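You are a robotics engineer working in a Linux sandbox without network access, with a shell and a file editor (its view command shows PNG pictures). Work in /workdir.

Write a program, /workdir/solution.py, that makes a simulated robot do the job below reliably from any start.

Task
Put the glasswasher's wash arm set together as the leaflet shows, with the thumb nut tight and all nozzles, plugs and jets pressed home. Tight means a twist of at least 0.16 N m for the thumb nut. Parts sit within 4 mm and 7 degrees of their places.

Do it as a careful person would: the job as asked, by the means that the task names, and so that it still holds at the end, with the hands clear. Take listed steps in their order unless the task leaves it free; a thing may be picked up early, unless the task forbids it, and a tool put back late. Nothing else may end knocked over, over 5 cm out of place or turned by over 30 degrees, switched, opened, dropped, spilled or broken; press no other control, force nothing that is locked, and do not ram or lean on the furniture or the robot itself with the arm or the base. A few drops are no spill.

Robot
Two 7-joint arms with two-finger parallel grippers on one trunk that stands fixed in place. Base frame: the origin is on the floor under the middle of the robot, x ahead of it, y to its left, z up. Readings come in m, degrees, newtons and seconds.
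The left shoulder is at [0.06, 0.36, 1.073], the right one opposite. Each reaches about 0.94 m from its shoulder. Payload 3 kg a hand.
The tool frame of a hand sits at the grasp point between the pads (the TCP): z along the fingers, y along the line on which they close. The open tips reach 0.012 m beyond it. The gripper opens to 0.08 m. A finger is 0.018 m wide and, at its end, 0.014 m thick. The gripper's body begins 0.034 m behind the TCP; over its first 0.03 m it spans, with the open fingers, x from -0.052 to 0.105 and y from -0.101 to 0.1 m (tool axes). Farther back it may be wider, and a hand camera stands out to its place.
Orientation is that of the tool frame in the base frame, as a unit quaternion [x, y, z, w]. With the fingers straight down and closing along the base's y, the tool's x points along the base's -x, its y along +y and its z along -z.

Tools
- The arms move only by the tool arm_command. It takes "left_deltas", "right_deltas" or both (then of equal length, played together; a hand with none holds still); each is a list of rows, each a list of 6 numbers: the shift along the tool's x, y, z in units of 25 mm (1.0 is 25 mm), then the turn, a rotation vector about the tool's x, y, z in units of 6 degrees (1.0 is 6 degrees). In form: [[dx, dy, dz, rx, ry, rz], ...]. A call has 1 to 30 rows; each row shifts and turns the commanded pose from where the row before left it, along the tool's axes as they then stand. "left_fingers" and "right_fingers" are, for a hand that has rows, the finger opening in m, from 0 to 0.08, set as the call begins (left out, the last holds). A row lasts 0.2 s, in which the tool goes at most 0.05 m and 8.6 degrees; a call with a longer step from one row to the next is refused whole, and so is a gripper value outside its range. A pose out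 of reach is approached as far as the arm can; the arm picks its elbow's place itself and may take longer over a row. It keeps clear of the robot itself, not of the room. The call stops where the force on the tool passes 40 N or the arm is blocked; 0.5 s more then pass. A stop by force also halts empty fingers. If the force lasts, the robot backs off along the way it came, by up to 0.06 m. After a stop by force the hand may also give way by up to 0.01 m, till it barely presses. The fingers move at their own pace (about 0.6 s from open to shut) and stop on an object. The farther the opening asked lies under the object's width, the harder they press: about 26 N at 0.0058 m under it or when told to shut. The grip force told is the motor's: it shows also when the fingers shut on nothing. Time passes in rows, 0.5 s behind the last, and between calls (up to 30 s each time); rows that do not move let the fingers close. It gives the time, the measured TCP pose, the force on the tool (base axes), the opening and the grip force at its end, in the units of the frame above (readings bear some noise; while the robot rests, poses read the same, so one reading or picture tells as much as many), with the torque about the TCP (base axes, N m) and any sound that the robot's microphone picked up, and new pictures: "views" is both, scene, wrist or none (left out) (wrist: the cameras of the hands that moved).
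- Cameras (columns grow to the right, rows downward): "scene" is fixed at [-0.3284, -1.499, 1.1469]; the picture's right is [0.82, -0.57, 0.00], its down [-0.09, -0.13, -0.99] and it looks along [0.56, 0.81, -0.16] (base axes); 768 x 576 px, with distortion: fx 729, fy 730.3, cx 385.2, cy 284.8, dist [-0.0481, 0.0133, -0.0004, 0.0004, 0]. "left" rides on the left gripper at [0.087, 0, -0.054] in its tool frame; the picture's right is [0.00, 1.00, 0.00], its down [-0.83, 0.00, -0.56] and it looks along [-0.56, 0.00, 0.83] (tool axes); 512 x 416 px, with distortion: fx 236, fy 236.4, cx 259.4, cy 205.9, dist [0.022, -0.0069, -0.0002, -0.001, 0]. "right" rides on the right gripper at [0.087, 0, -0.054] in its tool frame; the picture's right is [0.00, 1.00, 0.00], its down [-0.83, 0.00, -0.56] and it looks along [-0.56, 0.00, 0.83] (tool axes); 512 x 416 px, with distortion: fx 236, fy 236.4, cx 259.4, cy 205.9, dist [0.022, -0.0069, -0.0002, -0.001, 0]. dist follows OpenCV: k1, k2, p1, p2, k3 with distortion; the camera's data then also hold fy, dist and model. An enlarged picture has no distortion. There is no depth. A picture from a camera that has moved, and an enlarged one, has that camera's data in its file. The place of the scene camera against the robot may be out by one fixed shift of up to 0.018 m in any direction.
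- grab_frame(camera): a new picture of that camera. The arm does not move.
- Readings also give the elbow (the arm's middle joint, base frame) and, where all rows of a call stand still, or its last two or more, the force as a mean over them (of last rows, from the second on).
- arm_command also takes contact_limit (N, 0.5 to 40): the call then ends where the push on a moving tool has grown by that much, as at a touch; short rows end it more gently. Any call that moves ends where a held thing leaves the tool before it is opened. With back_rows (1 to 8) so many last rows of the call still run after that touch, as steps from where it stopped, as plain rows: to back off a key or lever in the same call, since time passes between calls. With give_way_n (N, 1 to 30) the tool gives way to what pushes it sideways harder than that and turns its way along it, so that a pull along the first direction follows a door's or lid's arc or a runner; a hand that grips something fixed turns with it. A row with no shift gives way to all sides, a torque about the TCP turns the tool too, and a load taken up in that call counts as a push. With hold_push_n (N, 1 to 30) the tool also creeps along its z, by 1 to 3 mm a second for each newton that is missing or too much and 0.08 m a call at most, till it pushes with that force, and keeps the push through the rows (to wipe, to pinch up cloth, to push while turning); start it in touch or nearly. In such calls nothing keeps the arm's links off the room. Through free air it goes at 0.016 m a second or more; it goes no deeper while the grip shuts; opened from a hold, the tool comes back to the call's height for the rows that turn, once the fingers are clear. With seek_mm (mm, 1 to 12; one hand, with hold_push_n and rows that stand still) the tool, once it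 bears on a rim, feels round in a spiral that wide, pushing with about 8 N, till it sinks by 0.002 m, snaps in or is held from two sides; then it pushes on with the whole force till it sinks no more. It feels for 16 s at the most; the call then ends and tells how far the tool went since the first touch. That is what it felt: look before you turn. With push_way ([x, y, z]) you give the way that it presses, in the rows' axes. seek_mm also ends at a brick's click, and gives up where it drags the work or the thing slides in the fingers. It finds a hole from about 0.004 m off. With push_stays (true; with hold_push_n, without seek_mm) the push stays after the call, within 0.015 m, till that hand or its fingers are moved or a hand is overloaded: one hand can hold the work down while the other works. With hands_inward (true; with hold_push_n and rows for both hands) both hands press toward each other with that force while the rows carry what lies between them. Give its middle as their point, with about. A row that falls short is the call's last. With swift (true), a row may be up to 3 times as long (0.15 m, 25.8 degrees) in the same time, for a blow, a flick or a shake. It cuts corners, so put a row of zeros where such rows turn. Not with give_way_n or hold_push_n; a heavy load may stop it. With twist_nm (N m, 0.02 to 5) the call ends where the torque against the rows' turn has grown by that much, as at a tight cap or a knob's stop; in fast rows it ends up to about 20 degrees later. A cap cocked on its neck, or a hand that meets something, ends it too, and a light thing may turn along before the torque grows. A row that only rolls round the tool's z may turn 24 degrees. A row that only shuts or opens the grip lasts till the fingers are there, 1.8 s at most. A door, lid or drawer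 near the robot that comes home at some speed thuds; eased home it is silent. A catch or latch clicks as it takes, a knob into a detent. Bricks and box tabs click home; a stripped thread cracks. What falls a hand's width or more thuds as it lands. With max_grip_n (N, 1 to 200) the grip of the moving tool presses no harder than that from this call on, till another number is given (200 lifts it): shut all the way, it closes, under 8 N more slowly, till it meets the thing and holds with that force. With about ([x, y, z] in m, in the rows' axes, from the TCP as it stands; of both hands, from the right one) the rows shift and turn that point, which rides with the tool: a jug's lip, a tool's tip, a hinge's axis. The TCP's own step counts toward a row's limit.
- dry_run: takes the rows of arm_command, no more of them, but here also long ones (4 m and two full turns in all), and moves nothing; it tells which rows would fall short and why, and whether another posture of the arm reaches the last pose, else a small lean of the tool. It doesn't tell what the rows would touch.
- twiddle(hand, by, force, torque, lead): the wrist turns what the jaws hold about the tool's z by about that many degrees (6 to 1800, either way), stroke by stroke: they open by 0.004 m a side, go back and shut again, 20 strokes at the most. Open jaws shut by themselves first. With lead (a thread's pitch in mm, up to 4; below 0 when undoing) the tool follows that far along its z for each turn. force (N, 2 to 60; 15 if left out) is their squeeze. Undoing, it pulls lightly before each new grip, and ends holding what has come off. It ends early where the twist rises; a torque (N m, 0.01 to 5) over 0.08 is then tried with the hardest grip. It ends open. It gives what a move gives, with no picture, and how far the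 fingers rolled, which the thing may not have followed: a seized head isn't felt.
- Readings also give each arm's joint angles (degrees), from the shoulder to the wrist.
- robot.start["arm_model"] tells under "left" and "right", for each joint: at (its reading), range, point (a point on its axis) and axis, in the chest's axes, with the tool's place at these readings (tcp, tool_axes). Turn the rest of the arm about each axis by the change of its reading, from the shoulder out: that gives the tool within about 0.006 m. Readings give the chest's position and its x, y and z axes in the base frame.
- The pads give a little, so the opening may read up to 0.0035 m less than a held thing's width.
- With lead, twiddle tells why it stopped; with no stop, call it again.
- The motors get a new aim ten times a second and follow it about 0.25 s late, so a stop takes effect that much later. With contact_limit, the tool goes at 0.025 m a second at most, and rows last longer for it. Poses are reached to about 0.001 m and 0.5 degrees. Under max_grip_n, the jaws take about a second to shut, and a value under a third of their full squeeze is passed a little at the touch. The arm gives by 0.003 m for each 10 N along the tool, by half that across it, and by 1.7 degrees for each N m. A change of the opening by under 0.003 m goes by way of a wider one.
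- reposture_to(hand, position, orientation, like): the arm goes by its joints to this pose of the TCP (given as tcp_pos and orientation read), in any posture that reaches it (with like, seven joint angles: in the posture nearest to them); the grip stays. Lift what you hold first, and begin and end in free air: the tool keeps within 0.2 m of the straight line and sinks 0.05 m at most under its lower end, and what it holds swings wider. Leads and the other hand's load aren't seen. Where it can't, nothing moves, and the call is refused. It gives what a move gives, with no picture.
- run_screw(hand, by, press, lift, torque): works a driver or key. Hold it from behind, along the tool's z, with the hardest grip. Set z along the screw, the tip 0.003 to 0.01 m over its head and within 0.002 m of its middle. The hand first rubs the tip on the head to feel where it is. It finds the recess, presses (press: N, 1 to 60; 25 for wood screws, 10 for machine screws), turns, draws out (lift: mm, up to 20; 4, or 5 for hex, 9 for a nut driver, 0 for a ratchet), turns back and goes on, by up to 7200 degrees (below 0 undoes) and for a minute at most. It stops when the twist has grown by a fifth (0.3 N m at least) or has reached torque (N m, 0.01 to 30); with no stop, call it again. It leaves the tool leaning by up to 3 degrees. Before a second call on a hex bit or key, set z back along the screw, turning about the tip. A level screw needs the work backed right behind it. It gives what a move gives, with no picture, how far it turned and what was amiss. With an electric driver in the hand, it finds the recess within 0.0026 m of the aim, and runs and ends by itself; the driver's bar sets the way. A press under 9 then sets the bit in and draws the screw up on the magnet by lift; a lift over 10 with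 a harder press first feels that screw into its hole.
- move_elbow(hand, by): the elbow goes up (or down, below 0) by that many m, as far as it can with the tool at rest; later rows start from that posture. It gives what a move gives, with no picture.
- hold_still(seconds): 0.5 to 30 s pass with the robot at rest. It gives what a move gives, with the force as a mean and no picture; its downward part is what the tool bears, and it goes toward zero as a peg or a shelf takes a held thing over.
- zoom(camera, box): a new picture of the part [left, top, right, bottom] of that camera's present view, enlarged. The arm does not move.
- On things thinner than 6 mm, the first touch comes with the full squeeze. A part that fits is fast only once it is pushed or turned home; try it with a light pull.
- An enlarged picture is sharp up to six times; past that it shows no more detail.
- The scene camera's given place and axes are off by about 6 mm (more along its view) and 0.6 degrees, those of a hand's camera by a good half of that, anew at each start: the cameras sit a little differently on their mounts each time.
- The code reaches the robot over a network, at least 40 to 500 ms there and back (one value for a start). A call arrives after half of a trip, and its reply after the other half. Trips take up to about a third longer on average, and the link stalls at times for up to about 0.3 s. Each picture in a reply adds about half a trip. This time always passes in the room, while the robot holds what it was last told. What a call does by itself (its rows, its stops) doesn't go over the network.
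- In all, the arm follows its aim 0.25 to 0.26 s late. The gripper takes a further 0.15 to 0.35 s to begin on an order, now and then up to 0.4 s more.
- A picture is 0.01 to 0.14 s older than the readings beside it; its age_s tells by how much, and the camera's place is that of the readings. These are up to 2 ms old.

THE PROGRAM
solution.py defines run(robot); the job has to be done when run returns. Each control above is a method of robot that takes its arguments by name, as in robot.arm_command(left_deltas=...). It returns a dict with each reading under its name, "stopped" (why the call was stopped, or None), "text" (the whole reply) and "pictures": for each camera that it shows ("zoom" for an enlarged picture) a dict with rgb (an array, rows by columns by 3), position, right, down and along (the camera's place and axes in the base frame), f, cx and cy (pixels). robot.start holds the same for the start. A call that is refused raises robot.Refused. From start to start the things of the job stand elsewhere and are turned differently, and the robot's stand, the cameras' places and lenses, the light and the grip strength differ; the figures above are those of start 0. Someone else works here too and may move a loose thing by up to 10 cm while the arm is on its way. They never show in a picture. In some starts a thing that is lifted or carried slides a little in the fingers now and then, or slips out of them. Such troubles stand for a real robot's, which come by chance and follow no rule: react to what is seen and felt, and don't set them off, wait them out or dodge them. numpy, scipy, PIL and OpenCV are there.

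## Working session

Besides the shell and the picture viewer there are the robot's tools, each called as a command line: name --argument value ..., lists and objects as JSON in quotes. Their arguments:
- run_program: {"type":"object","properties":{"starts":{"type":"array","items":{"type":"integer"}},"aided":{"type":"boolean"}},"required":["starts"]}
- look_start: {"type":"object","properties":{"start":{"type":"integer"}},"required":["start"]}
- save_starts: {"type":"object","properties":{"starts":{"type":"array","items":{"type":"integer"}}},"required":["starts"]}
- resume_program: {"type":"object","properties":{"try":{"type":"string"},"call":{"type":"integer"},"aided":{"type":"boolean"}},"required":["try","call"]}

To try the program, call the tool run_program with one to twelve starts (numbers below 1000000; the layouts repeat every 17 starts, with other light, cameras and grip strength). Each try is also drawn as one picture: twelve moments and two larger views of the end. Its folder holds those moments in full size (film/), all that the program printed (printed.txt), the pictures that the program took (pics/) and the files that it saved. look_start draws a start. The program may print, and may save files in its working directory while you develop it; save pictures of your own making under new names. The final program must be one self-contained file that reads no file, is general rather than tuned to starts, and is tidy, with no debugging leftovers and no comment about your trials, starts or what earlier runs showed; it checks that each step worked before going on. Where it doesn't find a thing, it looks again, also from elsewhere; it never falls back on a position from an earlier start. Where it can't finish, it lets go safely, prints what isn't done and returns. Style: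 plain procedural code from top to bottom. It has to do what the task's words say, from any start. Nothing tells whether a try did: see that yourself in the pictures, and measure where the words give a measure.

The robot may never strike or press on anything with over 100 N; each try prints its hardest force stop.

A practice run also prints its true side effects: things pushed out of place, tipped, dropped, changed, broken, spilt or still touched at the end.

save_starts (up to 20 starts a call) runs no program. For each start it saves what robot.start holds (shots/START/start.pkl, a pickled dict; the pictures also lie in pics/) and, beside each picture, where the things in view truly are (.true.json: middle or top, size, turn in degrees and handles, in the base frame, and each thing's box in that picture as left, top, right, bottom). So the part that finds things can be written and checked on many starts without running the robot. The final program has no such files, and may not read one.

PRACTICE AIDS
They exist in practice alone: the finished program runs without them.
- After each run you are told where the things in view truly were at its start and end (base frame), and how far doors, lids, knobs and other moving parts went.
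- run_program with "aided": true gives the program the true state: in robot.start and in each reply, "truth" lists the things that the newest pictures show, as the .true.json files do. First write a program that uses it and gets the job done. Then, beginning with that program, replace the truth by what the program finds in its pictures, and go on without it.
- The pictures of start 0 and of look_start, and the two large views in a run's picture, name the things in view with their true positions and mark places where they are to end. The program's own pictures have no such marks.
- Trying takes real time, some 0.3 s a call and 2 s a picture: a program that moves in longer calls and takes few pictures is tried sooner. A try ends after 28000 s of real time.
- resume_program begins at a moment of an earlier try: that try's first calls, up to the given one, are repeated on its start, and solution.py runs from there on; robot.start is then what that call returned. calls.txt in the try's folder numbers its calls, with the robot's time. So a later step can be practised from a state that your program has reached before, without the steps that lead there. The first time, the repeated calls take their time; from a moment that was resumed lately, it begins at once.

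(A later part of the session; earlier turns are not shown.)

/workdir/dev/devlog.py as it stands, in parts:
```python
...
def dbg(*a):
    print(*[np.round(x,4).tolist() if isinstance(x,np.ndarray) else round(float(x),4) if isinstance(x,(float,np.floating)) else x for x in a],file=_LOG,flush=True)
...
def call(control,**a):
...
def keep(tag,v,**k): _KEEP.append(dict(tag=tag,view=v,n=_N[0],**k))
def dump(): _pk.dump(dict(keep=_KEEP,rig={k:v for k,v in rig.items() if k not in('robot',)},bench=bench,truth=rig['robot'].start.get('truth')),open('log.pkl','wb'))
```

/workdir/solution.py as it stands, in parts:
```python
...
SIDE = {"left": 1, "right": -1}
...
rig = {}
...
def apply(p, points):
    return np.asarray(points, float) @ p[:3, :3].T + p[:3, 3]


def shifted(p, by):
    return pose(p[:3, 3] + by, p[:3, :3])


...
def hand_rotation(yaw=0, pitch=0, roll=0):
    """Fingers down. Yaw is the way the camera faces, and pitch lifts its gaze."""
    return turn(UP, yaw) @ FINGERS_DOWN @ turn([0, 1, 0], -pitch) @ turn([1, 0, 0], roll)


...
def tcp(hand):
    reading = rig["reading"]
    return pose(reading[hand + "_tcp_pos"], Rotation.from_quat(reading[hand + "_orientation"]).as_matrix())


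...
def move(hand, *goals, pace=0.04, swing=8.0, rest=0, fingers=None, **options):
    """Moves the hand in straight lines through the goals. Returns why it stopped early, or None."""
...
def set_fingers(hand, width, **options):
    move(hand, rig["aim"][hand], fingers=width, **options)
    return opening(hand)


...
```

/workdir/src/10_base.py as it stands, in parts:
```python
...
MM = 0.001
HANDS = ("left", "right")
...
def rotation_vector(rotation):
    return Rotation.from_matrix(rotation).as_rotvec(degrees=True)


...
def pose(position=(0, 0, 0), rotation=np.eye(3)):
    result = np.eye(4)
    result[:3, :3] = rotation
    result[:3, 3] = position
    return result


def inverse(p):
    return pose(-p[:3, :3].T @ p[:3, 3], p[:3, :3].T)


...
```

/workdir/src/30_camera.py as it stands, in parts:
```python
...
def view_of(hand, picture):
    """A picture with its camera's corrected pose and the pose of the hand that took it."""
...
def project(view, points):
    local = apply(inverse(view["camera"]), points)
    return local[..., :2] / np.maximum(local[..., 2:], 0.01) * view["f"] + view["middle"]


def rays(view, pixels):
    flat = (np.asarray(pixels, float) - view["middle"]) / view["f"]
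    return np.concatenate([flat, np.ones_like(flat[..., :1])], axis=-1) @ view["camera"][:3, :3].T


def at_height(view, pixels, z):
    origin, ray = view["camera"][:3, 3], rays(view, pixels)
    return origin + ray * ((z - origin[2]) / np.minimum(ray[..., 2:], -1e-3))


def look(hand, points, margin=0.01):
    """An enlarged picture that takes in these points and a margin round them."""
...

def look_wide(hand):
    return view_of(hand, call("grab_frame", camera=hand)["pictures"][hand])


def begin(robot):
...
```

```bash
cd /workdir; cat > dev/cal2.py <<'EOF'
import pickle,sys
for f in ['10_base','20_motion','30_camera']: exec(open(f'/workdir/src/{f}.py').read())
def features(view):
    g=cv2.cvtColor(view['rgb'],cv2.COLOR_RGB2GRAY)
    k,de=cv2.SIFT_create(1500,enable_precise_upscale=True).detectAndCompute(g,None)
    return np.array([x.pt for x in k]),de
def calib(V,k=9,verbose=False):
    F=[features(v) for v in V]; M=[]
    for i,j in itertools.combinations(range(len(V)),2):
        m=cv2.BFMatcher().knnMatch(F[i][1],F[j][1],k=2); m=[a for a,b in m if a.distance<0.8*b.distance]
        if len(m)<12: continue
        a=F[i][0][[x.queryIdx for x in m]]; b=F[j][0][[x.trainIdx for x in m]]
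        H,ok=cv2.findHomography(a,b,cv2.RANSAC,1.5); ok=ok.ravel()>0
        if ok.sum()>15: M.append((i,j,a[ok],b[ok]))
    def res(x):
        c=pose(x[:3],Rotation.from_rotvec(x[3:6]).as_matrix()); n=x[6:9]
        e=np.r_[x[9:],0,0,0]
        W=[dict(v,camera=v['given']@c,f=v['f']*(1+e[0]),middle=v['middle']+e[1:3]*v['f']) for v in V]; out=[]
        for i,j,a,b in M:
            o=W[i]['camera'][:3,3]; d=rays(W[i],a); X=o+d*((1-n@o)/(d@n))[:,None]
            out.append((project(W[j],X)-b).ravel())
        return np.concatenate(out)
    x0=np.zeros(k); x0[6:9]=np.array([-0.87,0,0.5])/(-0.87*0.82+0.5*0.84)
    r=least_squares(res,x0,loss='soft_l1',f_scale=0.3,x_scale='jac'); n=r.x[6:9]
    if verbose: print(sum(len(m[2]) for m in M),len(M),'dt',np.round(r.x[:3]*1000,2),'dr',np.round(np.degrees(r.x[3:6]),3),'n',np.round(n/np.linalg.norm(n),3),round(1/np.linalg.norm(n),4),'f',np.round(r.x[9:],5),'med',np.round(np.median(abs(r.fun)),3))
    return pose(r.x[:3],Rotation.from_rotvec(r.x[3:6]).as_matrix())
if __name__=='__main__':
  ims=[]
  for s in(0,1,2):
    L=pickle.load(open(f'/workdir/runs/005_start{s}/log.pkl','rb')); cor={}
    for h in HANDS:
        K=[k for k in L['keep'] if k['view']['hand']==h]
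        V=[k['view'] for k in K if k['tag']=='leaf']
        ms=np.array([inverse(k['tcp'])@k['view']['given'] for k in K if 'tcp' in k])
        mount=pose(ms[:,:3,3].mean(0),Rotation.from_matrix(ms[:,:3,:3]).mean().as_matrix())
        print(s,h,'mount',np.round(mount[:3,3]*1000,2),np.round(ms[:,:3,3].std(0)*1000,2))
        c=calib(V,9,True); calib(V,12,True); calib(V[:5],9,True); cor[h]=(mount,c)
        for k,sg in zip([k for k in K if k['tag']=='fing'],(-1,1)):
            v=dict(k['view'],camera=mount@c)
            yy,zz=np.meshgrid(np.arange(-2,24,0.1)*MM*sg+sg*v['opening']/2,np.arange(-22,16,0.1)*MM)
            uv=project(v,np.stack([np.full_like(yy,0.009),yy,zz],-1)).astype('f4')
            im=cv2.remap(v['rgb'],uv,None,cv2.INTER_LINEAR); im=(255*(im/255.)**0.6).astype('u1')
            im[::50,:,0]=255; im[:,20::50,0]=255
            ims.append(im)
    pickle.dump(cor,open(f'/workdir/runs/005_start{s}/cor.pkl','wb'))
  cv2.imwrite('/workdir/pics/s.png',np.vstack([np.hstack(ims[:6]),np.hstack(ims[6:])])[...,::-1])
EOF
python3 dev/cal2.py
```

```text
0 left mount [ 86.95  -0.3  -53.86] [0.24 0.29 0.35]
1698 15 dt [0.49 3.03 5.18] dr [ 0.269  0.109 -0.171] n [ 0.865 -0.001 -0.501] 0.335 f [] med 0.249
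1698 15 dt [0.33 3.07 4.61] dr [ 0.23   0.078 -0.173] n [ 0.865  0.    -0.501] 0.3351 f [ 0.00162 -0.00103  0.00076] med 0.243
1169 10 dt [0.8  2.8  5.22] dr [ 0.234  0.065 -0.177] n [ 0.865  0.002 -0.502] 0.3342 f [] med 0.227
0 right mount [ 86.71   0.51 -53.09] [0.37 0.19 0.29]
1475 15 dt [-4.15  2.63  2.42] dr [-0.024  0.154 -0.114] n [ 0.867  0.002 -0.498] 0.3398 f [] med 0.311
1475 15 dt [-4.21  2.55  2.55] dr [ 0.005  0.129 -0.115] n [ 0.867  0.002 -0.498] 0.3399 f [-0.00033 -0.00063 -0.00069] med 0.302
1006 10 dt [-4.49  2.54  2.48] dr [-0.036  0.197 -0.116] n [ 0.868  0.003 -0.496] 0.3423 f [] med 0.275
1 left mount [ 86.33   0.43 -53.97] [0.46 0.3  0.32]
1794 15 dt [-0.19 -2.74 -2.02] dr [-0.137 -0.134  0.32 ] n [ 0.866  0.001 -0.499] 0.2524 f [] med 0.327
1794 15 dt [-0.96 -2.94 -0.07] dr [-0.048 -0.065  0.33 ] n [ 0.867 -0.001 -0.499] 0.2525 f [-0.00497 -0.00042 -0.00204] med 0.297
1251 10 dt [-1.01 -2.   -2.08] dr [-0.035 -0.024  0.33 ] n [ 0.866  0.002 -0.5  ] 0.2511 f [] med 0.234
1 right mount [ 84.65  -0.71 -50.55] [0.49 0.23 0.24]
1111 15 dt [ -1.4   -1.02 -11.49] dr [ 0.255  0.139 -0.225] n [ 0.866 -0.    -0.5  ] 0.2521 f [] med 0.255
1111 15 dt [ -1.96  -1.49 -12.52] dr [ 0.275  0.144 -0.219] n [ 0.867 -0.001 -0.499] 0.2534 f [ 0.00269 -0.00116 -0.00153] med 0.235
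735 10 dt [ -1.88  -1.79 -11.55] dr [ 0.152  0.209 -0.207] n [ 0.867  0.002 -0.498] 0.2555 f [] med 0.202
2 left mount [ 86.52  -0.54 -53.96] [0.45 0.23 0.36]
1511 15 dt [ 0.45 -5.12 -1.67] dr [ 0.406 -0.075 -0.167] n [ 0.865  0.001 -0.501] 0.3355 f [] med 0.329
1511 15 dt [-0.28 -5.12 -0.12] dr [ 0.462 -0.024 -0.158] n [ 0.865 -0.    -0.501] 0.335 f [-0.00401 -0.0007  -0.00096] med 0.314
990 10 dt [ 0.17 -4.64 -1.64] dr [ 0.472 -0.029 -0.153] n [ 0.864  0.001 -0.503] 0.3322 f [] med 0.295
2 right mount [ 87.08   0.33 -53.33] [0.34 0.5  0.42]
3139 15 dt [ 0.06 -0.58  1.11] dr [-0.205  0.201 -0.05 ] n [ 0.865  0.001 -0.501] 0.336 f [] med 0.451
3139 15 dt [0.17 0.5  3.22] dr [-0.201  0.174 -0.057] n [ 0.864  0.004 -0.504] 0.3323 f [-0.0056  -0.0004   0.00274] med 0.412
2078 10 dt [0.9  0.64 1.09] dr [-0.032  0.078 -0.087] n [ 0.866  0.001 -0.501] 0.3342 f [] med 0.335
```

View /workdir/pics/s.png

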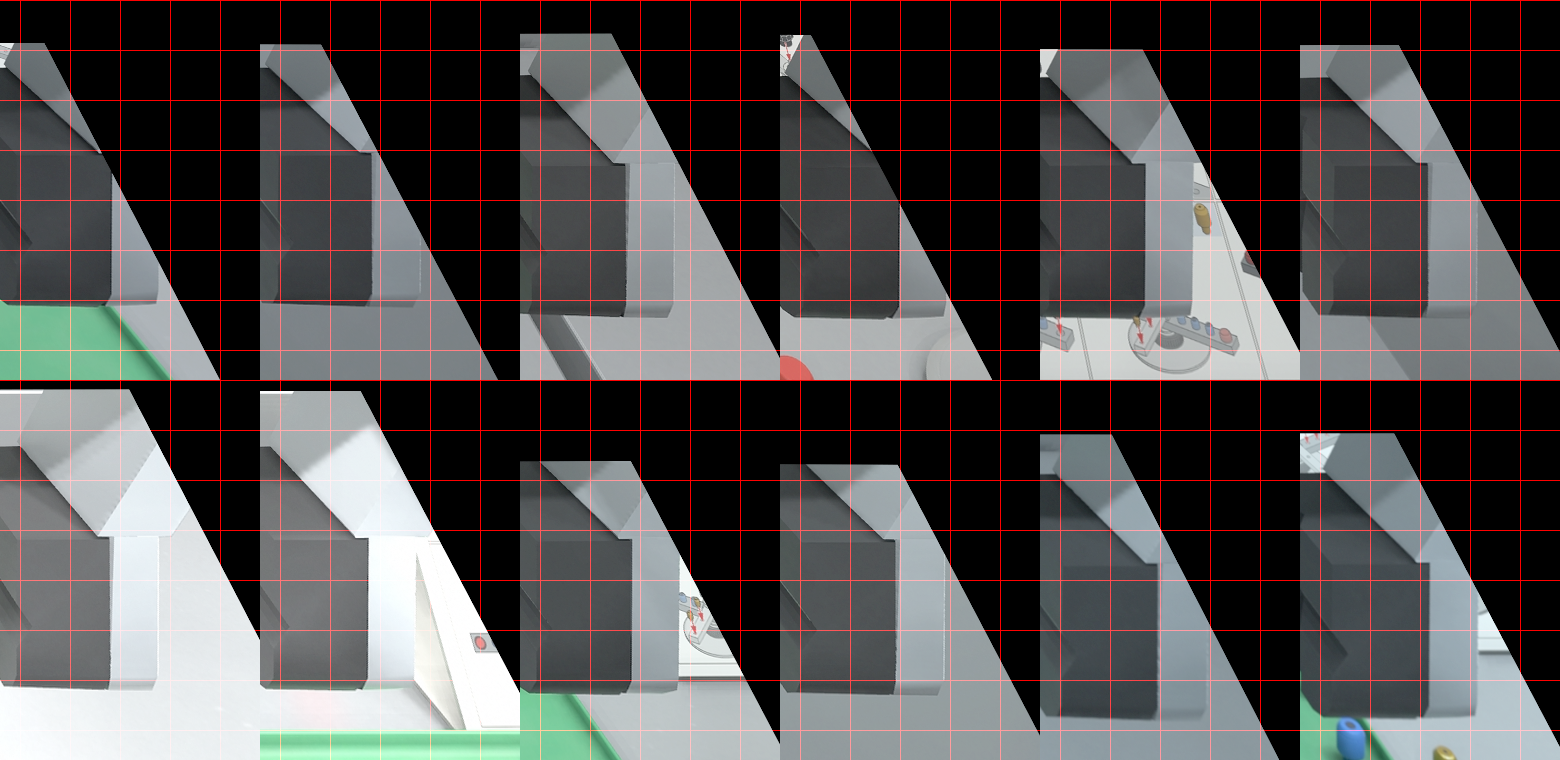

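```bash
cd /workdir; cat > dev/cal3.py <<'EOF'
from cal2 import *
np.set_printoptions(suppress=True,linewidth=200)
for s in(0,2):
    L=pickle.load(open(f'/workdir/runs/005_start{s}/log.pkl','rb')); cor=pickle.load(open(f'/workdir/runs/005_start{s}/cor.pkl','rb'))
    for h in HANDS:
        K=[k for k in L['keep'] if k['view']['hand']==h and 'tcp' in k]
        V=[k['view'] for k in K if k['tag']=='leaf']
        F=[features(v) for v in V]; M=[]
        for i,j in itertools.combinations(range(len(V)),2):
            m=cv2.BFMatcher().knnMatch(F[i][1],F[j][1],k=2); m=[a for a,b in m if a.distance<0.8*b.distance]
            a=F[i][0][[x.queryIdx for x in m]]; b=F[j][0][[x.trainIdx for x in m]]
            H,ok=cv2.findHomography(a,b,cv2.RANSAC,1.5); ok=ok.ravel()>0
            if ok.sum()>15: M.append((i,j,a[ok],b[ok]))
        P=lambda x:pose(x[:3],Rotation.from_rotvec(x[3:6]).as_matrix())
        for src in('given','tcp'):
          for sp,sr in((1e-6,1e-6),(3e-4,1e-6),(1e-6,1e-3),(3e-4,1e-3)):
            def res(x):
                c=P(x); n=x[6:9]; e=x[9:].reshape(-1,6)*([sp]*3+[sr]*3)
                W=[dict(v,camera=(v['given'] if src=='given' else k['tcp']@cor[h][0])@P(d)@c) for v,d,k in zip(V,e,K)]; out=[]
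                for i,j,a,b in M:
                    o=W[i]['camera'][:3,3]; d=rays(W[i],a); X=o+d*((1-n@o)/(d@n))[:,None]
                    out.append((project(W[j],X)-b).ravel())
                return np.concatenate(out+[x[9:]*0.5])
            x0=np.zeros(9+36); x0[6:9]=np.array([-0.87,0,0.5])/(-0.87*0.82+0.5*0.84)
            r=least_squares(res,x0,x_scale='jac')
            e=r.x[9:].reshape(-1,6)*([sp*1000]*3+[sr*57.3]*3)
            print(s,h,src,sp,sr,'rms',round(np.sqrt(np.mean(r.fun**2)),3),np.round(r.x[:3]*1000,2),np.round(np.degrees(r.x[3:6]),2),'sd',np.round(e.std(0),3))
        for k in K:
            d=inverse(k['tcp']@cor[h][0])@k['view']['given']; print('     ',np.round(k['view']['given'][:3,:3]@d[:3,3]*1000,2),np.round(rotation_vector(d[:3,:3]),2))
EOF
cd dev; python3 cal3.py
```

```text
0 left given 1e-06 1e-06 rms 0.448 [0.48 3.04 5.18] [ 0.27  0.11 -0.17] sd [0.    0.001 0.    0.    0.    0.   ]
0 left given 0.0003 1e-06 rms 0.395 [0.31 2.38 5.13] [ 0.17  0.13 -0.17] sd [0.088 0.111 0.194 0.    0.    0.   ]
0 left given 1e-06 0.001 rms 0.395 [0.61 2.4  5.34] [ 0.2   0.07 -0.12] sd [0.    0.    0.    0.025 0.029 0.023]
0 left given 0.0003 0.001 rms 0.392 [0.4  2.38 5.53] [ 0.19  0.12 -0.14] sd [0.165 0.222 0.155 0.019 0.04  0.011]
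0 left tcp 1e-06 1e-06 rms 0.752 [0.92 3.71 6.17] [ 0.38  0.12 -0.15] sd [0.002 0.001 0.001 0.    0.    0.   ]
0 left tcp 0.0003 1e-06 rms 0.406 [0.62 2.45 5.96] [ 0.18  0.15 -0.16] sd [0.223 0.14  0.311 0.    0.    0.   ]
0 left tcp 1e-06 0.001 rms 0.395 [0.83 2.6  6.16] [ 0.2   0.13 -0.18] sd [0.    0.    0.    0.035 0.053 0.028]
0 left tcp 0.0003 0.001 rms 0.393 [0.69 2.5  6.2 ] [ 0.2   0.14 -0.14] sd [0.187 0.178 0.155 0.029 0.063 0.019]
      [-0.19 -0.64 -0.04] [-0.04 -0.02  0.03]
      [-0.12 -0.28 -0.06] [-0.04 -0.01 -0.01]
      [-0.22  0.25 -0.03] [ 0.03 -0.09  0.02]
      [-0.02 -0.36  0.38] [-0.04  0.11  0.01]
      [-0.67 -0.48 -0.37] [-0.03 -0.01  0.02]
      [-0.46  0.01  0.33] [ 0.04 -0.04 -0.09]
      [-0.05  0.1   0.01] [0.05 0.03 0.01]
      [0.05 0.1  0.01] [0.04 0.03 0.02]
0 right given 1e-06 1e-06 rms 0.511 [-4.08  2.67  2.43] [-0.02  0.15 -0.12] sd [0.001 0.001 0.    0.    0.    0.   ]
0 right given 0.0003 1e-06 rms 0.429 [-4.06  2.77  2.41] [-0.01  0.17 -0.19] sd [0.166 0.192 0.121 0.    0.    0.   ]
0 right given 1e-06 0.001 rms 0.431 [-4.07  2.58  2.29] [-0.05  0.15 -0.13] sd [0.    0.    0.    0.021 0.018 0.021]
0 right given 0.0003 0.001 rms 0.427 [-4.16  2.7   2.11] [-0.03  0.17 -0.21] sd [0.125 0.372 0.211 0.029 0.039 0.022]
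0 right tcp 1e-06 1e-06 rms 0.761 [-4.14  3.26  2.17] [ 0.01  0.09 -0.16] sd [0.002 0.001 0.001 0.    0.    0.   ]
0 right tcp 0.0003 1e-06 rms 0.443 [-3.98  2.86  2.14] [-0.05  0.06 -0.17] sd [0.245 0.13  0.196 0.    0.    0.   ]
0 right tcp 1e-06 0.001 rms 0.432 [-4.45  2.74  2.42] [-0.06  0.14 -0.13] sd [0.    0.    0.    0.025 0.033 0.055]
0 right tcp 0.0003 0.001 rms 0.428 [-4.59  2.82  2.  ] [-0.05  0.15 -0.21] sd [0.1   0.371 0.199 0.049 0.053 0.04 ]
      [ 0.27  0.11 -0.26] [-0.07  0.04  0.05]
      [0.36 0.76 0.2 ] [-0.02  0.07 -0.06]
      [-0.4   0.23 -0.13] [0.04 0.01 0.01]
      [-0.03  0.37  0.25] [0.06 0.03 0.02]
      [-0.29  0.42 -0.24] [ 0.   -0.08 -0.1 ]
      [-0.46 -0.05 -0.3 ] [0.02 0.11 0.08]
      [0.1  0.24 0.06] [-0.02 -0.09 -0.  ]
      [0.1  0.14 0.06] [-0.02 -0.09 -0.  ]
2 left given 1e-06 1e-06 rms 0.536 [ 0.35 -5.06 -1.68] [ 0.42 -0.06 -0.17] sd [0.001 0.001 0.    0.    0.    0.   ]
2 left given 0.0003 1e-06 rms 0.42 [-0.16 -4.75 -1.65] [ 0.46 -0.   -0.16] sd [0.08  0.128 0.134 0.    0.    0.   ]
2 left given 1e-06 0.001 rms 0.419 [-0.26 -4.64 -1.17] [ 0.47 -0.01 -0.15] sd [0.    0.    0.    0.027 0.027 0.017]
2 left given 0.0003 0.001 rms 0.418 [-0.14 -4.68 -1.2 ] [ 0.47 -0.01 -0.17] sd [0.105 0.117 0.073 0.023 0.026 0.018]
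2 left tcp 1e-06 1e-06 rms 0.768 [-0.93 -4.73 -1.21] [ 0.42  0.05 -0.04] sd [0.002 0.002 0.001 0.    0.    0.   ]
2 left tcp 0.0003 1e-06 rms 0.424 [ 0.09 -4.78 -1.23] [ 0.41 -0.06 -0.12] sd [0.227 0.233 0.227 0.    0.    0.   ]
2 left tcp 1e-06 0.001 rms 0.423 [ 0.45 -5.13 -1.11] [ 0.37 -0.13 -0.09] sd [0.    0.    0.    0.026 0.048 0.049]
2 left tcp 0.0003 0.001 rms 0.419 [ 0.41 -4.93 -1.05] [ 0.4 -0.1 -0.1] sd [0.175 0.138 0.118 0.036 0.019 0.032]
      [ 0.39 -0.42  0.1 ] [-0.   -0.03  0.  ]
      [ 0.72 -0.42  0.12] [ 0.07 -0.2  -0.03]
      [-0.16 -0.71 -0.3 ] [-0.07  0.15  0.05]
      [ 0.02 -0.1   0.58] [ 0.12 -0.02  0.04]
      [-0.63 -0.67 -0.23] [-0.09  0.02 -0.02]
      [-0.21 -0.32  0.13] [-0.02  0.05  0.02]
      [-0.08 -0.05  0.14] [-0.01  0.01 -0.03]
      [ 0.02 -0.05  0.14] [ 0.    0.02 -0.03]
2 right given 1e-06 1e-06 rms 0.698 [ 0.2  -0.58  1.1 ] [-0.2   0.19 -0.06] sd [0.003 0.002 0.002 0.    0.    0.   ]
2 right given 0.0003 1e-06 rms 0.395 [0.07 1.16 1.19] [ 0.03  0.18 -0.13] sd [0.319 0.29  0.179 0.    0.    0.   ]
2 right given 1e-06 0.001 rms 0.398 [0.26 1.21 1.54] [ 0.01  0.07 -0.01] sd [0.    0.    0.    0.04  0.076 0.032]
2 right given 0.0003 0.001 rms 0.394 [-0.03  1.09  1.06] [ 0.02  0.19 -0.13] sd [0.177 0.348 0.235 0.028 0.028 0.011]
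2 right tcp 1e-06 1e-06 rms 0.72 [-0.58  1.24  1.08] [-0.11  0.17 -0.12] sd [0.003 0.004 0.001 0.    0.    0.   ]
2 right tcp 0.0003 1e-06 rms 0.403 [-0.53  1.62  1.1 ] [-0.06  0.17 -0.15] sd [0.121 0.272 0.258 0.    0.    0.   ]
2 right tcp 1e-06 0.001 rms 0.396 [-0.24  1.65  1.67] [-0.07  0.11 -0.07] sd [0.    0.    0.    0.043 0.047 0.04 ]
2 right tcp 0.0003 0.001 rms 0.394 [-0.44  1.74  1.14] [-0.04  0.17 -0.15] sd [0.104 0.238 0.21  0.049 0.037 0.024]
      [0.06 0.35 0.36] [-0.03  0.02  0.1 ]
      [-0.18  0.62 -0.42] [-0.15  0.06  0.  ]
      [-0.61 -0.39 -0.51] [ 0.02  0.04 -0.05]
      [-0.62  0.15  0.4 ] [ 0.06 -0.03  0.01]
      [-0.47 -0.33 -0.74] [ 0.02 -0.1  -0.01]
      [-0.77  0.21  0.21] [0.06 0.07 0.03]
      [-0.12  0.36 -0.33] [ 0.   -0.02 -0.04]
      [-0.12  0.46 -0.33] [ 0.01 -0.03 -0.04]
```

```bash
cd /workdir
python3 - <<'EOF'
s=open('/workdir/src/30_camera.py').read()
s=s.replace('''def look_wide(hand):''','''def look_over(hand):
    """The part of the camera's field that the fingers leave free, pieced together from enlargements."""
    lens = rig["lens"][hand]
    height, width = lens["rgb"].shape[:2]
    across, down = int(0.42 * width), int(0.42 * height)
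    tiles = []
    for left, top in itertools.product((width // 2 - across + 2, width // 2 - 2), (0, down - 4)):
        box = [left, top, left + across, top + down]
        tiles.append(view_of(hand, call("zoom", camera=hand, box=box)["pictures"]["zoom"]))
    whole = dict(tiles[0], rgb=np.zeros((int(1.95 * height), int(1.96 * width), 3), np.uint8))
    for tile in tiles:
        scale = whole["f"] / tile["f"]
        placing = np.column_stack([scale * np.eye(2), whole["middle"] - scale * tile["middle"]])
        cv2.warpAffine(tile["rgb"], placing, whole["rgb"].shape[1::-1], whole["rgb"],
                       cv2.INTER_LINEAR, cv2.BORDER_TRANSPARENT)
    return whole


def look_wide(hand):''')
open('/workdir/src/30_camera.py','w').write(s)
EOF
cat > dev/e4.py <<'EOF'
def green(rgb):
    a=cv2.GaussianBlur(rgb,(0,0),1).astype(float); return (a[...,1]>1.2*a[...,0]+3)&(a[...,1]>1.12*a[...,2]+3)
def run(robot):
    begin(robot)
    for h in HANDS: move(h,shifted(tcp(h),[0,0,0.1]),pose([0.36,0.27*SIDE[h],1.16],hand_rotation()),rest=2)
    tray={}
    for h in HANDS:
        v=look_wide(h); keep('wide',v)
        yy,xx=np.nonzero(green(v['rgb'])[:300]); P=at_height(v,np.c_[xx,yy],0.745); P=P[(P[:,1]*SIDE[h]>0.05)&(P[:,0]>0.2)&(P[:,0]<1)]
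        tray[h]=np.percentile(P,[1,99],axis=0).mean(0); dbg(h,tray[h])
    xc=(tray['left'][0]+tray['right'][0])/2
    for h in HANDS:
        for w in(0.08,0.025):
            set_fingers(h,w); move(h,rig['aim'][h],rest=2)
            for ys in(([-1],[1]) if w>0.05 else([-1,1],)):
                keep('fing',look(h,[[*apply(tcp(h),[x,y*(w/2+d),z])] for y in ys for x,d,z in((9*MM,0.014,0.01),(-9*MM,0,-0.012),(0.009,0.022,-0.025))],0.008))
        set_fingers(h,0.08)
    for tag,dx,dy,z,pitch in(('top',-0.10,0,1.22,-10),('side',-0.27,-0.08,1.16,5)):
        for h in HANDS:
            R=hand_rotation(0,pitch)
            move(h,pose(np.array([max(xc+dx,0.22),tray[h][1]+dy*SIDE[h],z])-R@rig['mount'][h][:3,3],R),rest=2)
        for h in HANDS: keep(tag,look_over(h))
    dump()
EOF
cat src/10* src/20* src/30* dev/devlog.py dev/e4.py > solution.py
```

```text
(no output)
```

run_program --starts '[0,1,2,3,4,5,7,8,13]'

```text
start 0: the program ran to its end; ended at 46 s after 42 calls; force stops 0; side effects: none; picture: runs/006_start0/film.png
truly, at the start (base frame, m): spindle hub middle [0.661, -0.055, 0.787], turned 34.0 degrees; intake strainer middle [0.855, 0.247, 0.75], turned 2.0 degrees; bearing ring middle [0.626, 0.432, 0.744], turned -178.0 degrees; bearing ring middle [0.474, 0.189, 0.744], turned 14.0 degrees; wash arm middle [0.571, 0.384, 0.767], turned -100.0 degrees; rinse arm middle [0.522, -0.036, 0.747], turned -89.0 degrees; thumb nut middle [0.754, 0.288, 0.758], turned 165.0 degrees; wash nozzle middle [0.6, -0.196, 0.752], turned -45.0 degrees; wash nozzle middle [0.548, -0.371, 0.756], turned 87.0 degrees; wash nozzle middle [0.565, -0.405, 0.756], turned -89.0 degrees; wash nozzle middle [0.875, -0.356, 0.752], turned 99.0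 degrees; wash nozzle middle [0.511, -0.428, 0.756], turned -43.0 degrees; wash nozzle middle [0.718, -0.371, 0.756], turned -43.0 degrees; flushing plug middle [0.693, -0.206, 0.751], turned -31.0 degrees; flushing plug middle [0.499, -0.188, 0.751], turned -36.0 degrees; rinse jet middle [0.727, -0.435, 0.755], turned 135.0 degrees
truly, at the end (base frame, m): spindle hub middle [0.661, -0.055, 0.787], turned 34.0 degrees; intake strainer middle [0.855, 0.247, 0.75], turned 2.0 degrees; bearing ring middle [0.626, 0.432, 0.744], turned -178.0 degrees; bearing ring middle [0.474, 0.189, 0.744], turned 14.0 degrees; wash arm middle [0.571, 0.384, 0.767], turned -100.0 degrees; rinse arm middle [0.522, -0.036, 0.747], turned -89.0 degrees; thumb nut middle [0.754, 0.288, 0.758], turned 165.0 degrees; wash nozzle middle [0.6, -0.196, 0.752], turned -45.0 degrees; wash nozzle middle [0.548, -0.371, 0.756], turned 87.0 degrees; wash nozzle middle [0.565, -0.405, 0.756], turned -89.0 degrees; wash nozzle middle [0.875, -0.356, 0.752], turned 99.0 degrees; wash nozzle middle [0.511, -0.428, 0.756], turned -43.0 degrees; wash nozzle middle [0.718, -0.371, 0.756], turned -43.0 degrees; flushing plug middle [0.693, -0.206, 0.751], turned -31.0 degrees; flushing plug middle [0.499, -0.188, 0.751], turned -36.0 degrees; rinse jet middle [0.727, -0.435, 0.755], turned 135.0 degrees

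start 1: the program ran to its end; ended at 48 s after 42 calls; force stops 0; side effects: none; picture: runs/006_start1/film.png
truly, at the start (base frame, m): spindle hub middle [0.571, 0.126, 0.787], turned -45.0 degrees; intake strainer middle [0.422, 0.349, 0.754], turned 0.0 degrees; bearing ring middle [0.426, 0.206, 0.744], turned 8.0 degrees; bearing ring middle [0.364, 0.24, 0.744], turned 158.0 degrees; wash arm middle [0.555, 0.49, 0.765], turned 0.0 degrees; rinse arm middle [0.555, 0.417, 0.759], turned 0.0 degrees; thumb nut middle [0.575, 0.284, 0.758], turned 28.0 degrees; wash nozzle middle [0.564, -0.301, 0.756], turned -144.0 degrees; wash nozzle middle [0.582, -0.226, 0.756], turned 17.0 degrees; wash nozzle middle [0.504, -0.234, 0.756], turned 38.0 degrees; wash nozzle middle [0.589, -0.017, 0.752], turned 22.0 degrees; wash nozzle middle [0.513, -0.169, 0.756], turned 83.0 degrees; wash nozzle middle [0.664, -0.312, 0.756], turned 61.0 degrees; flushing plug middle [0.774, -0.165, 0.751], turned -158.0 degrees; flushing plug middle [0.615, -0.318, 0.755], turned 56.0 degrees; rinse jet middle [0.366, 0.187, 0.751], turned -138.0 degrees
truly, at the end (base frame, m): spindle hub middle [0.571, 0.126, 0.787], turned -45.0 degrees; intake strainer middle [0.422, 0.349, 0.754], turned 0.0 degrees; bearing ring middle [0.426, 0.206, 0.744], turned 8.0 degrees; bearing ring middle [0.364, 0.24, 0.744], turned 158.0 degrees; wash arm middle [0.555, 0.49, 0.765], turned 0.0 degrees; rinse arm middle [0.555, 0.417, 0.759], turned 0.0 degrees; thumb nut middle [0.575, 0.284, 0.758], turned 28.0 degrees; wash nozzle middle [0.564, -0.301, 0.756], turned -144.0 degrees; wash nozzle middle [0.582, -0.226, 0.756], turned 17.0 degrees; wash nozzle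 middle [0.504, -0.234, 0.756], turned 38.0 degrees; wash nozzle middle [0.589, -0.017, 0.752], turned 22.0 degrees; wash nozzle middle [0.513, -0.169, 0.756], turned 83.0 degrees; wash nozzle middle [0.664, -0.312, 0.756], turned 61.0 degrees; flushing plug middle [0.774, -0.165, 0.751], turned -158.0 degrees; flushing plug middle [0.615, -0.318, 0.755], turned 56.0 degrees; rinse jet middle [0.366, 0.187, 0.751], turned -138.0 degrees

start 2: the program ran to its end; ended at 31 s after 42 calls; force stops 0; side effects: none; picture: runs/006_start2/film.png
truly, at the start (base frame, m): spindle hub middle [0.548, 0.037, 0.787], turned 73.0 degrees; intake strainer middle [0.674, 0.219, 0.754], turned 147.0 degrees; bearing ring middle [0.749, 0.004, 0.744], turned 26.0 degrees; bearing ring middle [0.464, 0.232, 0.744], turned -127.0 degrees; wash arm middle [0.628, 0.485, 0.753], turned 177.0 degrees; rinse arm middle [0.568, 0.332, 0.758], turned -173.0 degrees; thumb nut middle [0.702, 0.133, 0.754], turned -10.0 degrees; wash nozzle middle [0.622, -0.41, 0.756], turned 94.0 degrees; wash nozzle middle [0.699, 0.066, 0.752], turned 47.0 degrees; wash nozzle middle [0.556, -0.197, 0.756], turned 88.0 degrees; wash nozzle middle [0.603, -0.368, 0.756], turned 137.0 degrees; wash nozzle middle [0.711, -0.417, 0.756], turned -115.0 degrees; wash nozzle middle [0.727, -0.193, 0.756], turned 10.0 degrees; flushing plug middle [0.509, -0.326, 0.755], turned 0.0 degrees; flushing plug middle [0.632, -0.219, 0.756], turned -110.0 degrees; rinse jet middle [0.778, -0.189, 0.755], turned -30.0 degrees
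truly, at the end (base frame, m): spindle hub middle [0.548, 0.037, 0.787], turned 73.0 degrees; intake strainer middle [0.674, 0.219, 0.754], turned 147.0 degrees; bearing ring middle [0.749, 0.004, 0.744], turned 26.0 degrees; bearing ring middle [0.464, 0.232, 0.744], turned -127.0 degrees; wash arm middle [0.628, 0.485, 0.753], turned 177.0 degrees; rinse arm middle [0.568, 0.332, 0.758], turned -173.0 degrees; thumb nut middle [0.702, 0.133, 0.754], turned -10.0 degrees; wash nozzle middle [0.622, -0.41, 0.756], turned 94.0 degrees; wash nozzle middle [0.699, 0.066, 0.752], turned 47.0 degrees; wash nozzle middle [0.556, -0.197, 0.756], turned 88.0 degrees; wash nozzle middle [0.603, -0.368, 0.756], turned 137.0 degrees; wash nozzle middle [0.711, -0.417, 0.756], turned -115.0 degrees; wash nozzle middle [0.727, -0.193, 0.756], turned 10.0 degrees; flushing plug middle [0.509, -0.326, 0.755], turned 0.0 degrees; flushing plug middle [0.632, -0.219, 0.756], turned -110.0 degrees; rinse jet middle [0.778, -0.189, 0.755], turned -30.0 degrees

start 3: the program ran to its end; ended at 36 s after 42 calls; force stops 0; side effects: none; picture: runs/006_start3/film.png
truly, at the start (base frame, m): spindle hub middle [0.593, 0.063, 0.787], turned 15.0 degrees; intake strainer middle [0.705, 0.285, 0.754], turned -90.0 degrees; bearing ring middle [0.582, 0.322, 0.748], turned 147.0 degrees; bearing ring middle [0.457, 0.098, 0.744], turned 93.0 degrees; wash arm middle [0.517, 0.376, 0.767], turned -123.0 degrees; rinse arm middle [0.536, 0.2, 0.752], turned -4.0 degrees; thumb nut middle [0.444, -0.077, 0.754], turned -117.0 degrees; wash nozzle middle [0.75, -0.431, 0.752], turned -122.0 degrees; wash nozzle middle [0.678, -0.296, 0.756], turned -138.0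 degrees; wash nozzle middle [0.459, -0.362, 0.756], turned -66.0 degrees; wash nozzle middle [0.539, -0.229, 0.756], turned 145.0 degrees; wash nozzle middle [0.616, -0.143, 0.756], turned 50.0 degrees; wash nozzle middle [0.512, -0.142, 0.756], turned 41.0 degrees; flushing plug middle [0.471, -0.235, 0.755], turned 135.0 degrees; flushing plug middle [0.466, -0.173, 0.755], turned 73.0 degrees; rinse jet middle [0.417, -0.411, 0.751], turned -2.0 degrees
truly, at the end (base frame, m): spindle hub middle [0.593, 0.063, 0.787], turned 15.0 degrees; intake strainer middle [0.705, 0.285, 0.754], turned -90.0 degrees; bearing ring middle [0.582, 0.322, 0.748], turned 147.0 degrees; bearing ring middle [0.457, 0.098, 0.744], turned 93.0 degrees; wash arm middle [0.517, 0.376, 0.767], turned -123.0 degrees; rinse arm middle [0.536, 0.2, 0.752], turned -4.0 degrees; thumb nut middle [0.444, -0.077, 0.754], turned -117.0 degrees; wash nozzle middle [0.75, -0.431, 0.752], turned -122.0 degrees; wash nozzle middle [0.678, -0.296, 0.756], turned -138.0 degrees; wash nozzle middle [0.459, -0.362, 0.756], turned -66.0 degrees; wash nozzle middle [0.539, -0.229, 0.756], turned 145.0 degrees; wash nozzle middle [0.616, -0.143, 0.756], turned 50.0 degrees; wash nozzle middle [0.512, -0.142, 0.756], turned 41.0 degrees; flushing plug middle [0.471, -0.235, 0.755], turned 135.0 degrees; flushing plug middle [0.466, -0.173, 0.755], turned 73.0 degrees; rinse jet middle [0.417, -0.411, 0.751], turned -2.0 degrees

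start 4: the program ran to its end; ended at 54 s after 42 calls; force stops 0; side effects: none; picture: runs/006_start4/film.png
truly, at the start (base frame, m): spindle hub middle [0.608, -0.043, 0.787], turned -101.0 degrees; intake strainer middle [0.467, -0.003, 0.75], turned 88.0 degrees; bearing ring middle [0.671, -0.18, 0.744], turned -23.0 degrees; bearing ring middle [0.401, -0.019, 0.744], turned 68.0 degrees; wash arm middle [0.648, 0.328, 0.767], turned 174.0 degrees; rinse arm middle [0.519, 0.247, 0.756], turned -177.0 degrees; thumb nut middle [0.5, 0.111, 0.758], turned 78.0 degrees; wash nozzle middle [0.416, -0.192, 0.752], turned -124.0 degrees; wash nozzle middle [0.371, -0.53, 0.752], turned -69.0 degrees; wash nozzle middle [0.832, -0.336, 0.752], turned -4.0 degrees; wash nozzle middle [0.429, -0.152, 0.752], turned 49.0 degrees; wash nozzle middle [0.533, -0.431, 0.756], turned -43.0 degrees; wash nozzle middle [0.574, -0.584, 0.752], turned 92.0 degrees; flushing plug middle [0.612, -0.258, 0.751], turned 97.0 degrees; flushing plug middle [0.584, -0.51, 0.755], turned -115.0 degrees; rinse jet middle [0.378, -0.067, 0.751], turned 32.0 degrees
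truly, at the end (base frame, m): spindle hub middle [0.608, -0.043, 0.787], turned -101.0 degrees; intake strainer middle [0.467, -0.003, 0.75], turned 88.0 degrees; bearing ring middle [0.671, -0.18, 0.744], turned -23.0 degrees; bearing ring middle [0.401, -0.019, 0.744], turned 68.0 degrees; wash arm middle [0.648, 0.328, 0.767], turned 174.0 degrees; rinse arm middle [0.519, 0.247, 0.756], turned -177.0 degrees; thumb nut middle [0.5, 0.111, 0.758], turned 78.0 degrees; wash nozzle middle [0.416, -0.192, 0.752], turned -124.0 degrees; wash nozzle middle [0.371, -0.53, 0.752], turned -69.0 degrees; wash nozzle middle [0.832, -0.336, 0.752], turned -4.0 degrees; wash nozzle middle [0.429, -0.152, 0.752], turned 49.0 degrees; wash nozzle middle [0.533, -0.431, 0.756], turned -43.0 degrees; wash nozzle middle [0.574, -0.584, 0.752], turned 92.0 degrees; flushing plug middle [0.612, -0.258, 0.751], turned 97.0 degrees; flushing plug middle [0.584, -0.51, 0.755], turned -115.0 degrees; rinse jet middle [0.378, -0.067, 0.751], turned 32.0 degrees

start 5: the program ran to its end; ended at 41 s after 42 calls; force stops 0; side effects: none; picture: runs/006_start5/film.png
truly, at the start (base frame, m): spindle hub middle [0.555, -0.066, 0.787], turned -6.0 degrees; intake strainer middle [0.637, 0.089, 0.75], turned -69.0 degrees; bearing ring middle [0.431, 0.248, 0.748], turned 12.0 degrees; bearing ring middle [0.5, 0.242, 0.748], turned 159.0 degrees; wash arm middle [0.6, 0.427, 0.763], turned -159.0 degrees; rinse arm middle [0.685, 0.24, 0.76], turned -12.0 degrees; thumb nut middle [0.4, -0.013, 0.754], turned -41.0 degrees; wash nozzle middle [0.363, -0.529, 0.752], turned 32.0 degrees; wash nozzle middle [0.607, -0.2, 0.752], turned -99.0 degrees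; wash nozzle middle [0.454, -0.311, 0.756], turned 60.0 degrees; wash nozzle middle [0.482, -0.514, 0.752], turned -2.0 degrees; wash nozzle middle [0.682, -0.012, 0.752], turned -146.0 degrees; wash nozzle middle [0.389, -0.19, 0.747], turned -174.0 degrees; flushing plug middle [0.492, -0.398, 0.755], turned -155.0 degrees; flushing plug middle [0.349, -0.215, 0.751], turned -155.0 degrees; rinse jet middle [0.7, -0.18, 0.751], turned 104.0 degrees
truly, at the end (base frame, m): spindle hub middle [0.555, -0.066, 0.787], turned -6.0 degrees; intake strainer middle [0.637, 0.089, 0.75], turned -69.0 degrees; bearing ring middle [0.431, 0.248, 0.748], turned 12.0 degrees; bearing ring middle [0.5, 0.242, 0.748], turned 159.0 degrees; wash arm middle [0.6, 0.427, 0.763], turned -159.0 degrees; rinse arm middle [0.685, 0.24, 0.76], turned -12.0 degrees; thumb nut middle [0.4, -0.013, 0.754], turned -41.0 degrees; wash nozzle middle [0.363, -0.529, 0.752], turned 32.0 degrees; wash nozzle middle [0.607, -0.2, 0.752], turned -99.0 degrees; wash nozzle middle [0.454, -0.311, 0.756], turned 60.0 degrees; wash nozzle middle [0.482, -0.514, 0.752], turned -2.0 degrees; wash nozzle middle [0.682, -0.012, 0.752], turned -146.0 degrees; wash nozzle middle [0.389, -0.19, 0.747], turned -174.0 degrees; flushing plug middle [0.492, -0.398, 0.755], turned -155.0 degrees; flushing plug middle [0.349, -0.215, 0.751], turned -155.0 degrees; rinse jet middle [0.7, -0.18, 0.751], turned 104.0 degrees

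start 7: the program ran to its end; ended at 39 s after 42 calls; force stops 0; side effects: none; picture: runs/006_start7/film.png
truly, at the start (base frame, m): spindle hub middle [0.458, 0.098, 0.787], turned -92.0 degrees; intake strainer middle [0.57, 0.372, 0.754], turned 69.0 degrees; bearing ring middle [0.319, 0.036, 0.744], turned 138.0 degrees; bearing ring middle [0.398, 0.232, 0.744], turned -173.0 degrees; wash arm middle [0.506, 0.575, 0.764], turned 43.0 degrees; rinse arm middle [0.425, 0.327, 0.758], turned -76.0 degrees; thumb nut middle [0.321, 0.253, 0.754], turned -85.0 degrees; wash nozzle middle [0.428, -0.174, 0.756], turned -78.0 degrees; wash nozzle middle [0.263, -0.098, 0.752], turned 177.0 degrees; wash nozzle middle [0.338, -0.164, 0.756], turned -166.0 degrees; wash nozzle middle [0.331, -0.013, 0.752], turned 124.0 degrees; wash nozzle middle [0.532, -0.111, 0.756], turned 163.0 degrees; wash nozzle middle [0.262, -0.242, 0.752], turned -76.0 degrees; flushing plug middle [0.329, -0.084, 0.755], turned 123.0 degrees; flushing plug middle [0.327, -0.307, 0.755], turned 62.0 degrees; rinse jet middle [0.373, -0.028, 0.751], turned -30.0 degrees
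truly, at the end (base frame, m): spindle hub middle [0.458, 0.098, 0.787], turned -92.0 degrees; intake strainer middle [0.57, 0.372, 0.754], turned 69.0 degrees; bearing ring middle [0.319, 0.036, 0.744], turned 138.0 degrees; bearing ring middle [0.398, 0.232, 0.744], turned -173.0 degrees; wash arm middle [0.506, 0.575, 0.764], turned 43.0 degrees; rinse arm middle [0.425, 0.327, 0.758], turned -76.0 degrees; thumb nut middle [0.321, 0.253, 0.754], turned -85.0 degrees; wash nozzle middle [0.428, -0.174, 0.756], turned -78.0 degrees; wash nozzle middle [0.263, -0.098, 0.752], turned 177.0 degrees; wash nozzle middle [0.338, -0.164, 0.756], turned -166.0 degrees; wash nozzle middle [0.331, -0.013, 0.752], turned 124.0 degrees; wash nozzle middle [0.532, -0.111, 0.756], turned 163.0 degrees; wash nozzle middle [0.262, -0.242, 0.752], turned -76.0 degrees; flushing plug middle [0.329, -0.084, 0.755], turned 123.0 degrees; flushing plug middle [0.327, -0.307, 0.755], turned 62.0 degrees; rinse jet middle [0.373, -0.028, 0.751], turned -30.0 degrees

start 8: the program ran to its end; ended at 29 s after 42 calls; force stops 0; side effects: none; picture: runs/006_start8/film.png
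truly, at the start (base frame, m): spindle hub middle [0.641, 0.053, 0.787], turned -89.0 degrees; intake strainer middle [0.716, 0.191, 0.75], turned 147.0 degrees; bearing ring middle [0.517, -0.025, 0.744], turned 40.0 degrees; bearing ring middle [0.692, 0.333, 0.748], turned 54.0 degrees; wash arm middle [0.629, 0.511, 0.763], turned -170.0 degrees; rinse arm middle [0.627, 0.279, 0.758], turned 90.0 degrees; thumb nut middle [0.489, 0.174, 0.754], turned 177.0 degrees; wash nozzle middle [0.51, -0.078, 0.752], turned 83.0 degrees; wash nozzle middle [0.503, -0.422, 0.747], turned -179.0 degrees; wash nozzle middle [0.744, -0.061, 0.752], turned 65.0 degrees; wash nozzle middle [0.456, -0.221, 0.752], turned -63.0 degrees; wash nozzle middle [0.689, -0.291, 0.756], turned 148.0 degrees; wash nozzle middle [0.516, -0.295, 0.756], turned -80.0 degrees; flushing plug middle [0.527, -0.133, 0.755], turned 33.0 degrees; flushing plug middle [0.784, -0.226, 0.755], turned -147.0 degrees; rinse jet middle [0.733, -0.094, 0.746], turned -178.0 degrees
truly, at the end (base frame, m): spindle hub middle [0.641, 0.053, 0.787], turned -89.0 degrees; intake strainer middle [0.716, 0.191, 0.75], turned 147.0 degrees; bearing ring middle [0.517, -0.025, 0.744], turned 40.0 degrees; bearing ring middle [0.692, 0.333, 0.748], turned 54.0 degrees; wash arm middle [0.629, 0.511, 0.763], turned -170.0 degrees; rinse arm middle [0.627, 0.279, 0.758], turned 90.0 degrees; thumb nut middle [0.489, 0.174, 0.754], turned 177.0 degrees; wash nozzle middle [0.51, -0.078, 0.752], turned 83.0 degrees; wash nozzle middle [0.503, -0.422, 0.747], turned -179.0 degrees; wash nozzle middle [0.744, -0.061, 0.752], turned 65.0 degrees; wash nozzle middle [0.456, -0.221, 0.752], turned -63.0 degrees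; wash nozzle middle [0.689, -0.291, 0.756], turned 148.0 degrees; wash nozzle middle [0.516, -0.295, 0.756], turned -80.0 degrees; flushing plug middle [0.527, -0.133, 0.755], turned 33.0 degrees; flushing plug middle [0.784, -0.226, 0.755], turned -147.0 degrees; rinse jet middle [0.733, -0.094, 0.746], turned -178.0 degrees

start 13: the program ran to its end; ended at 31 s after 42 calls; force stops 0; side effects: none; picture: runs/006_start13/film.png
truly, at the start (base frame, m): spindle hub middle [0.606, 0.101, 0.787], turned 173.0 degrees; intake strainer middle [0.453, 0.103, 0.75], turned 90.0 degrees; bearing ring middle [0.428, 0.029, 0.744], turned -52.0 degrees; bearing ring middle [0.554, 0.247, 0.748], turned 70.0 degrees; wash arm middle [0.603, 0.507, 0.764], turned 13.0 degrees; rinse arm middle [0.363, 0.284, 0.751], turned 90.0 degrees; thumb nut middle [0.575, 0.315, 0.758], turned -94.0 degrees; wash nozzle middle [0.616, -0.449, 0.752], turned -47.0 degrees; wash nozzle middle [0.534, -0.049, 0.752], turned 92.0 degrees; wash nozzle middle [0.519, -0.012, 0.752], turned -157.0 degrees; wash nozzle middle [0.412, -0.07, 0.752], turned 37.0 degrees; wash nozzle middle [0.555, -0.207, 0.756], turned -141.0 degrees; wash nozzle middle [0.78, -0.229, 0.747], turned 116.0 degrees; flushing plug middle [0.401, -0.313, 0.755], turned -145.0 degrees; flushing plug middle [0.676, -0.457, 0.751], turned -115.0 degrees; rinse jet middle [0.566, -0.313, 0.755], turned 130.0 degrees
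truly, at the end (base frame, m): spindle hub middle [0.606, 0.101, 0.787], turned 173.0 degrees; intake strainer middle [0.453, 0.103, 0.75], turned 90.0 degrees; bearing ring middle [0.428, 0.029, 0.744], turned -52.0 degrees; bearing ring middle [0.554, 0.247, 0.748], turned 70.0 degrees; wash arm middle [0.603, 0.507, 0.764], turned 13.0 degrees; rinse arm middle [0.363, 0.284, 0.751], turned 90.0 degrees; thumb nut middle [0.575, 0.315, 0.758], turned -94.0 degrees; wash nozzle middle [0.616, -0.449, 0.752], turned -47.0 degrees; wash nozzle middle [0.534, -0.049, 0.752], turned 92.0 degrees; wash nozzle middle [0.519, -0.012, 0.752], turned -157.0 degrees; wash nozzle middle [0.412, -0.07, 0.752], turned 37.0 degrees; wash nozzle middle [0.555, -0.207, 0.756], turned -141.0 degrees; wash nozzle middle [0.78, -0.229, 0.747], turned 116.0 degrees; flushing plug middle [0.401, -0.313, 0.755], turned -145.0 degrees; flushing plug middle [0.676, -0.457, 0.751], turned -115.0 degrees; rinse jet middle [0.566, -0.313, 0.755], turned 130.0 degrees
```

```bash
cd /workdir; grep -h "reach" runs/006_*/log.txt | cut -c1-330; python3 - <<'EOF'
import pickle,cv2,numpy as np
L=pickle.load(open('/workdir/runs/006_start3/log.pkl','rb'))['keep']
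v=[k['view']['rgb'][::-1,::-1] for k in L if k['tag'] in('top','side')]
cv2.imwrite('/workdir/pics/s.png',cv2.resize(np.vstack([np.hstack(v[:2]),np.hstack(v[2:])]),None,fx=.75,fy=.75,interpolation=cv2.INTER_AREA)[...,::-1])
EOF
```

```text
(no output)
```

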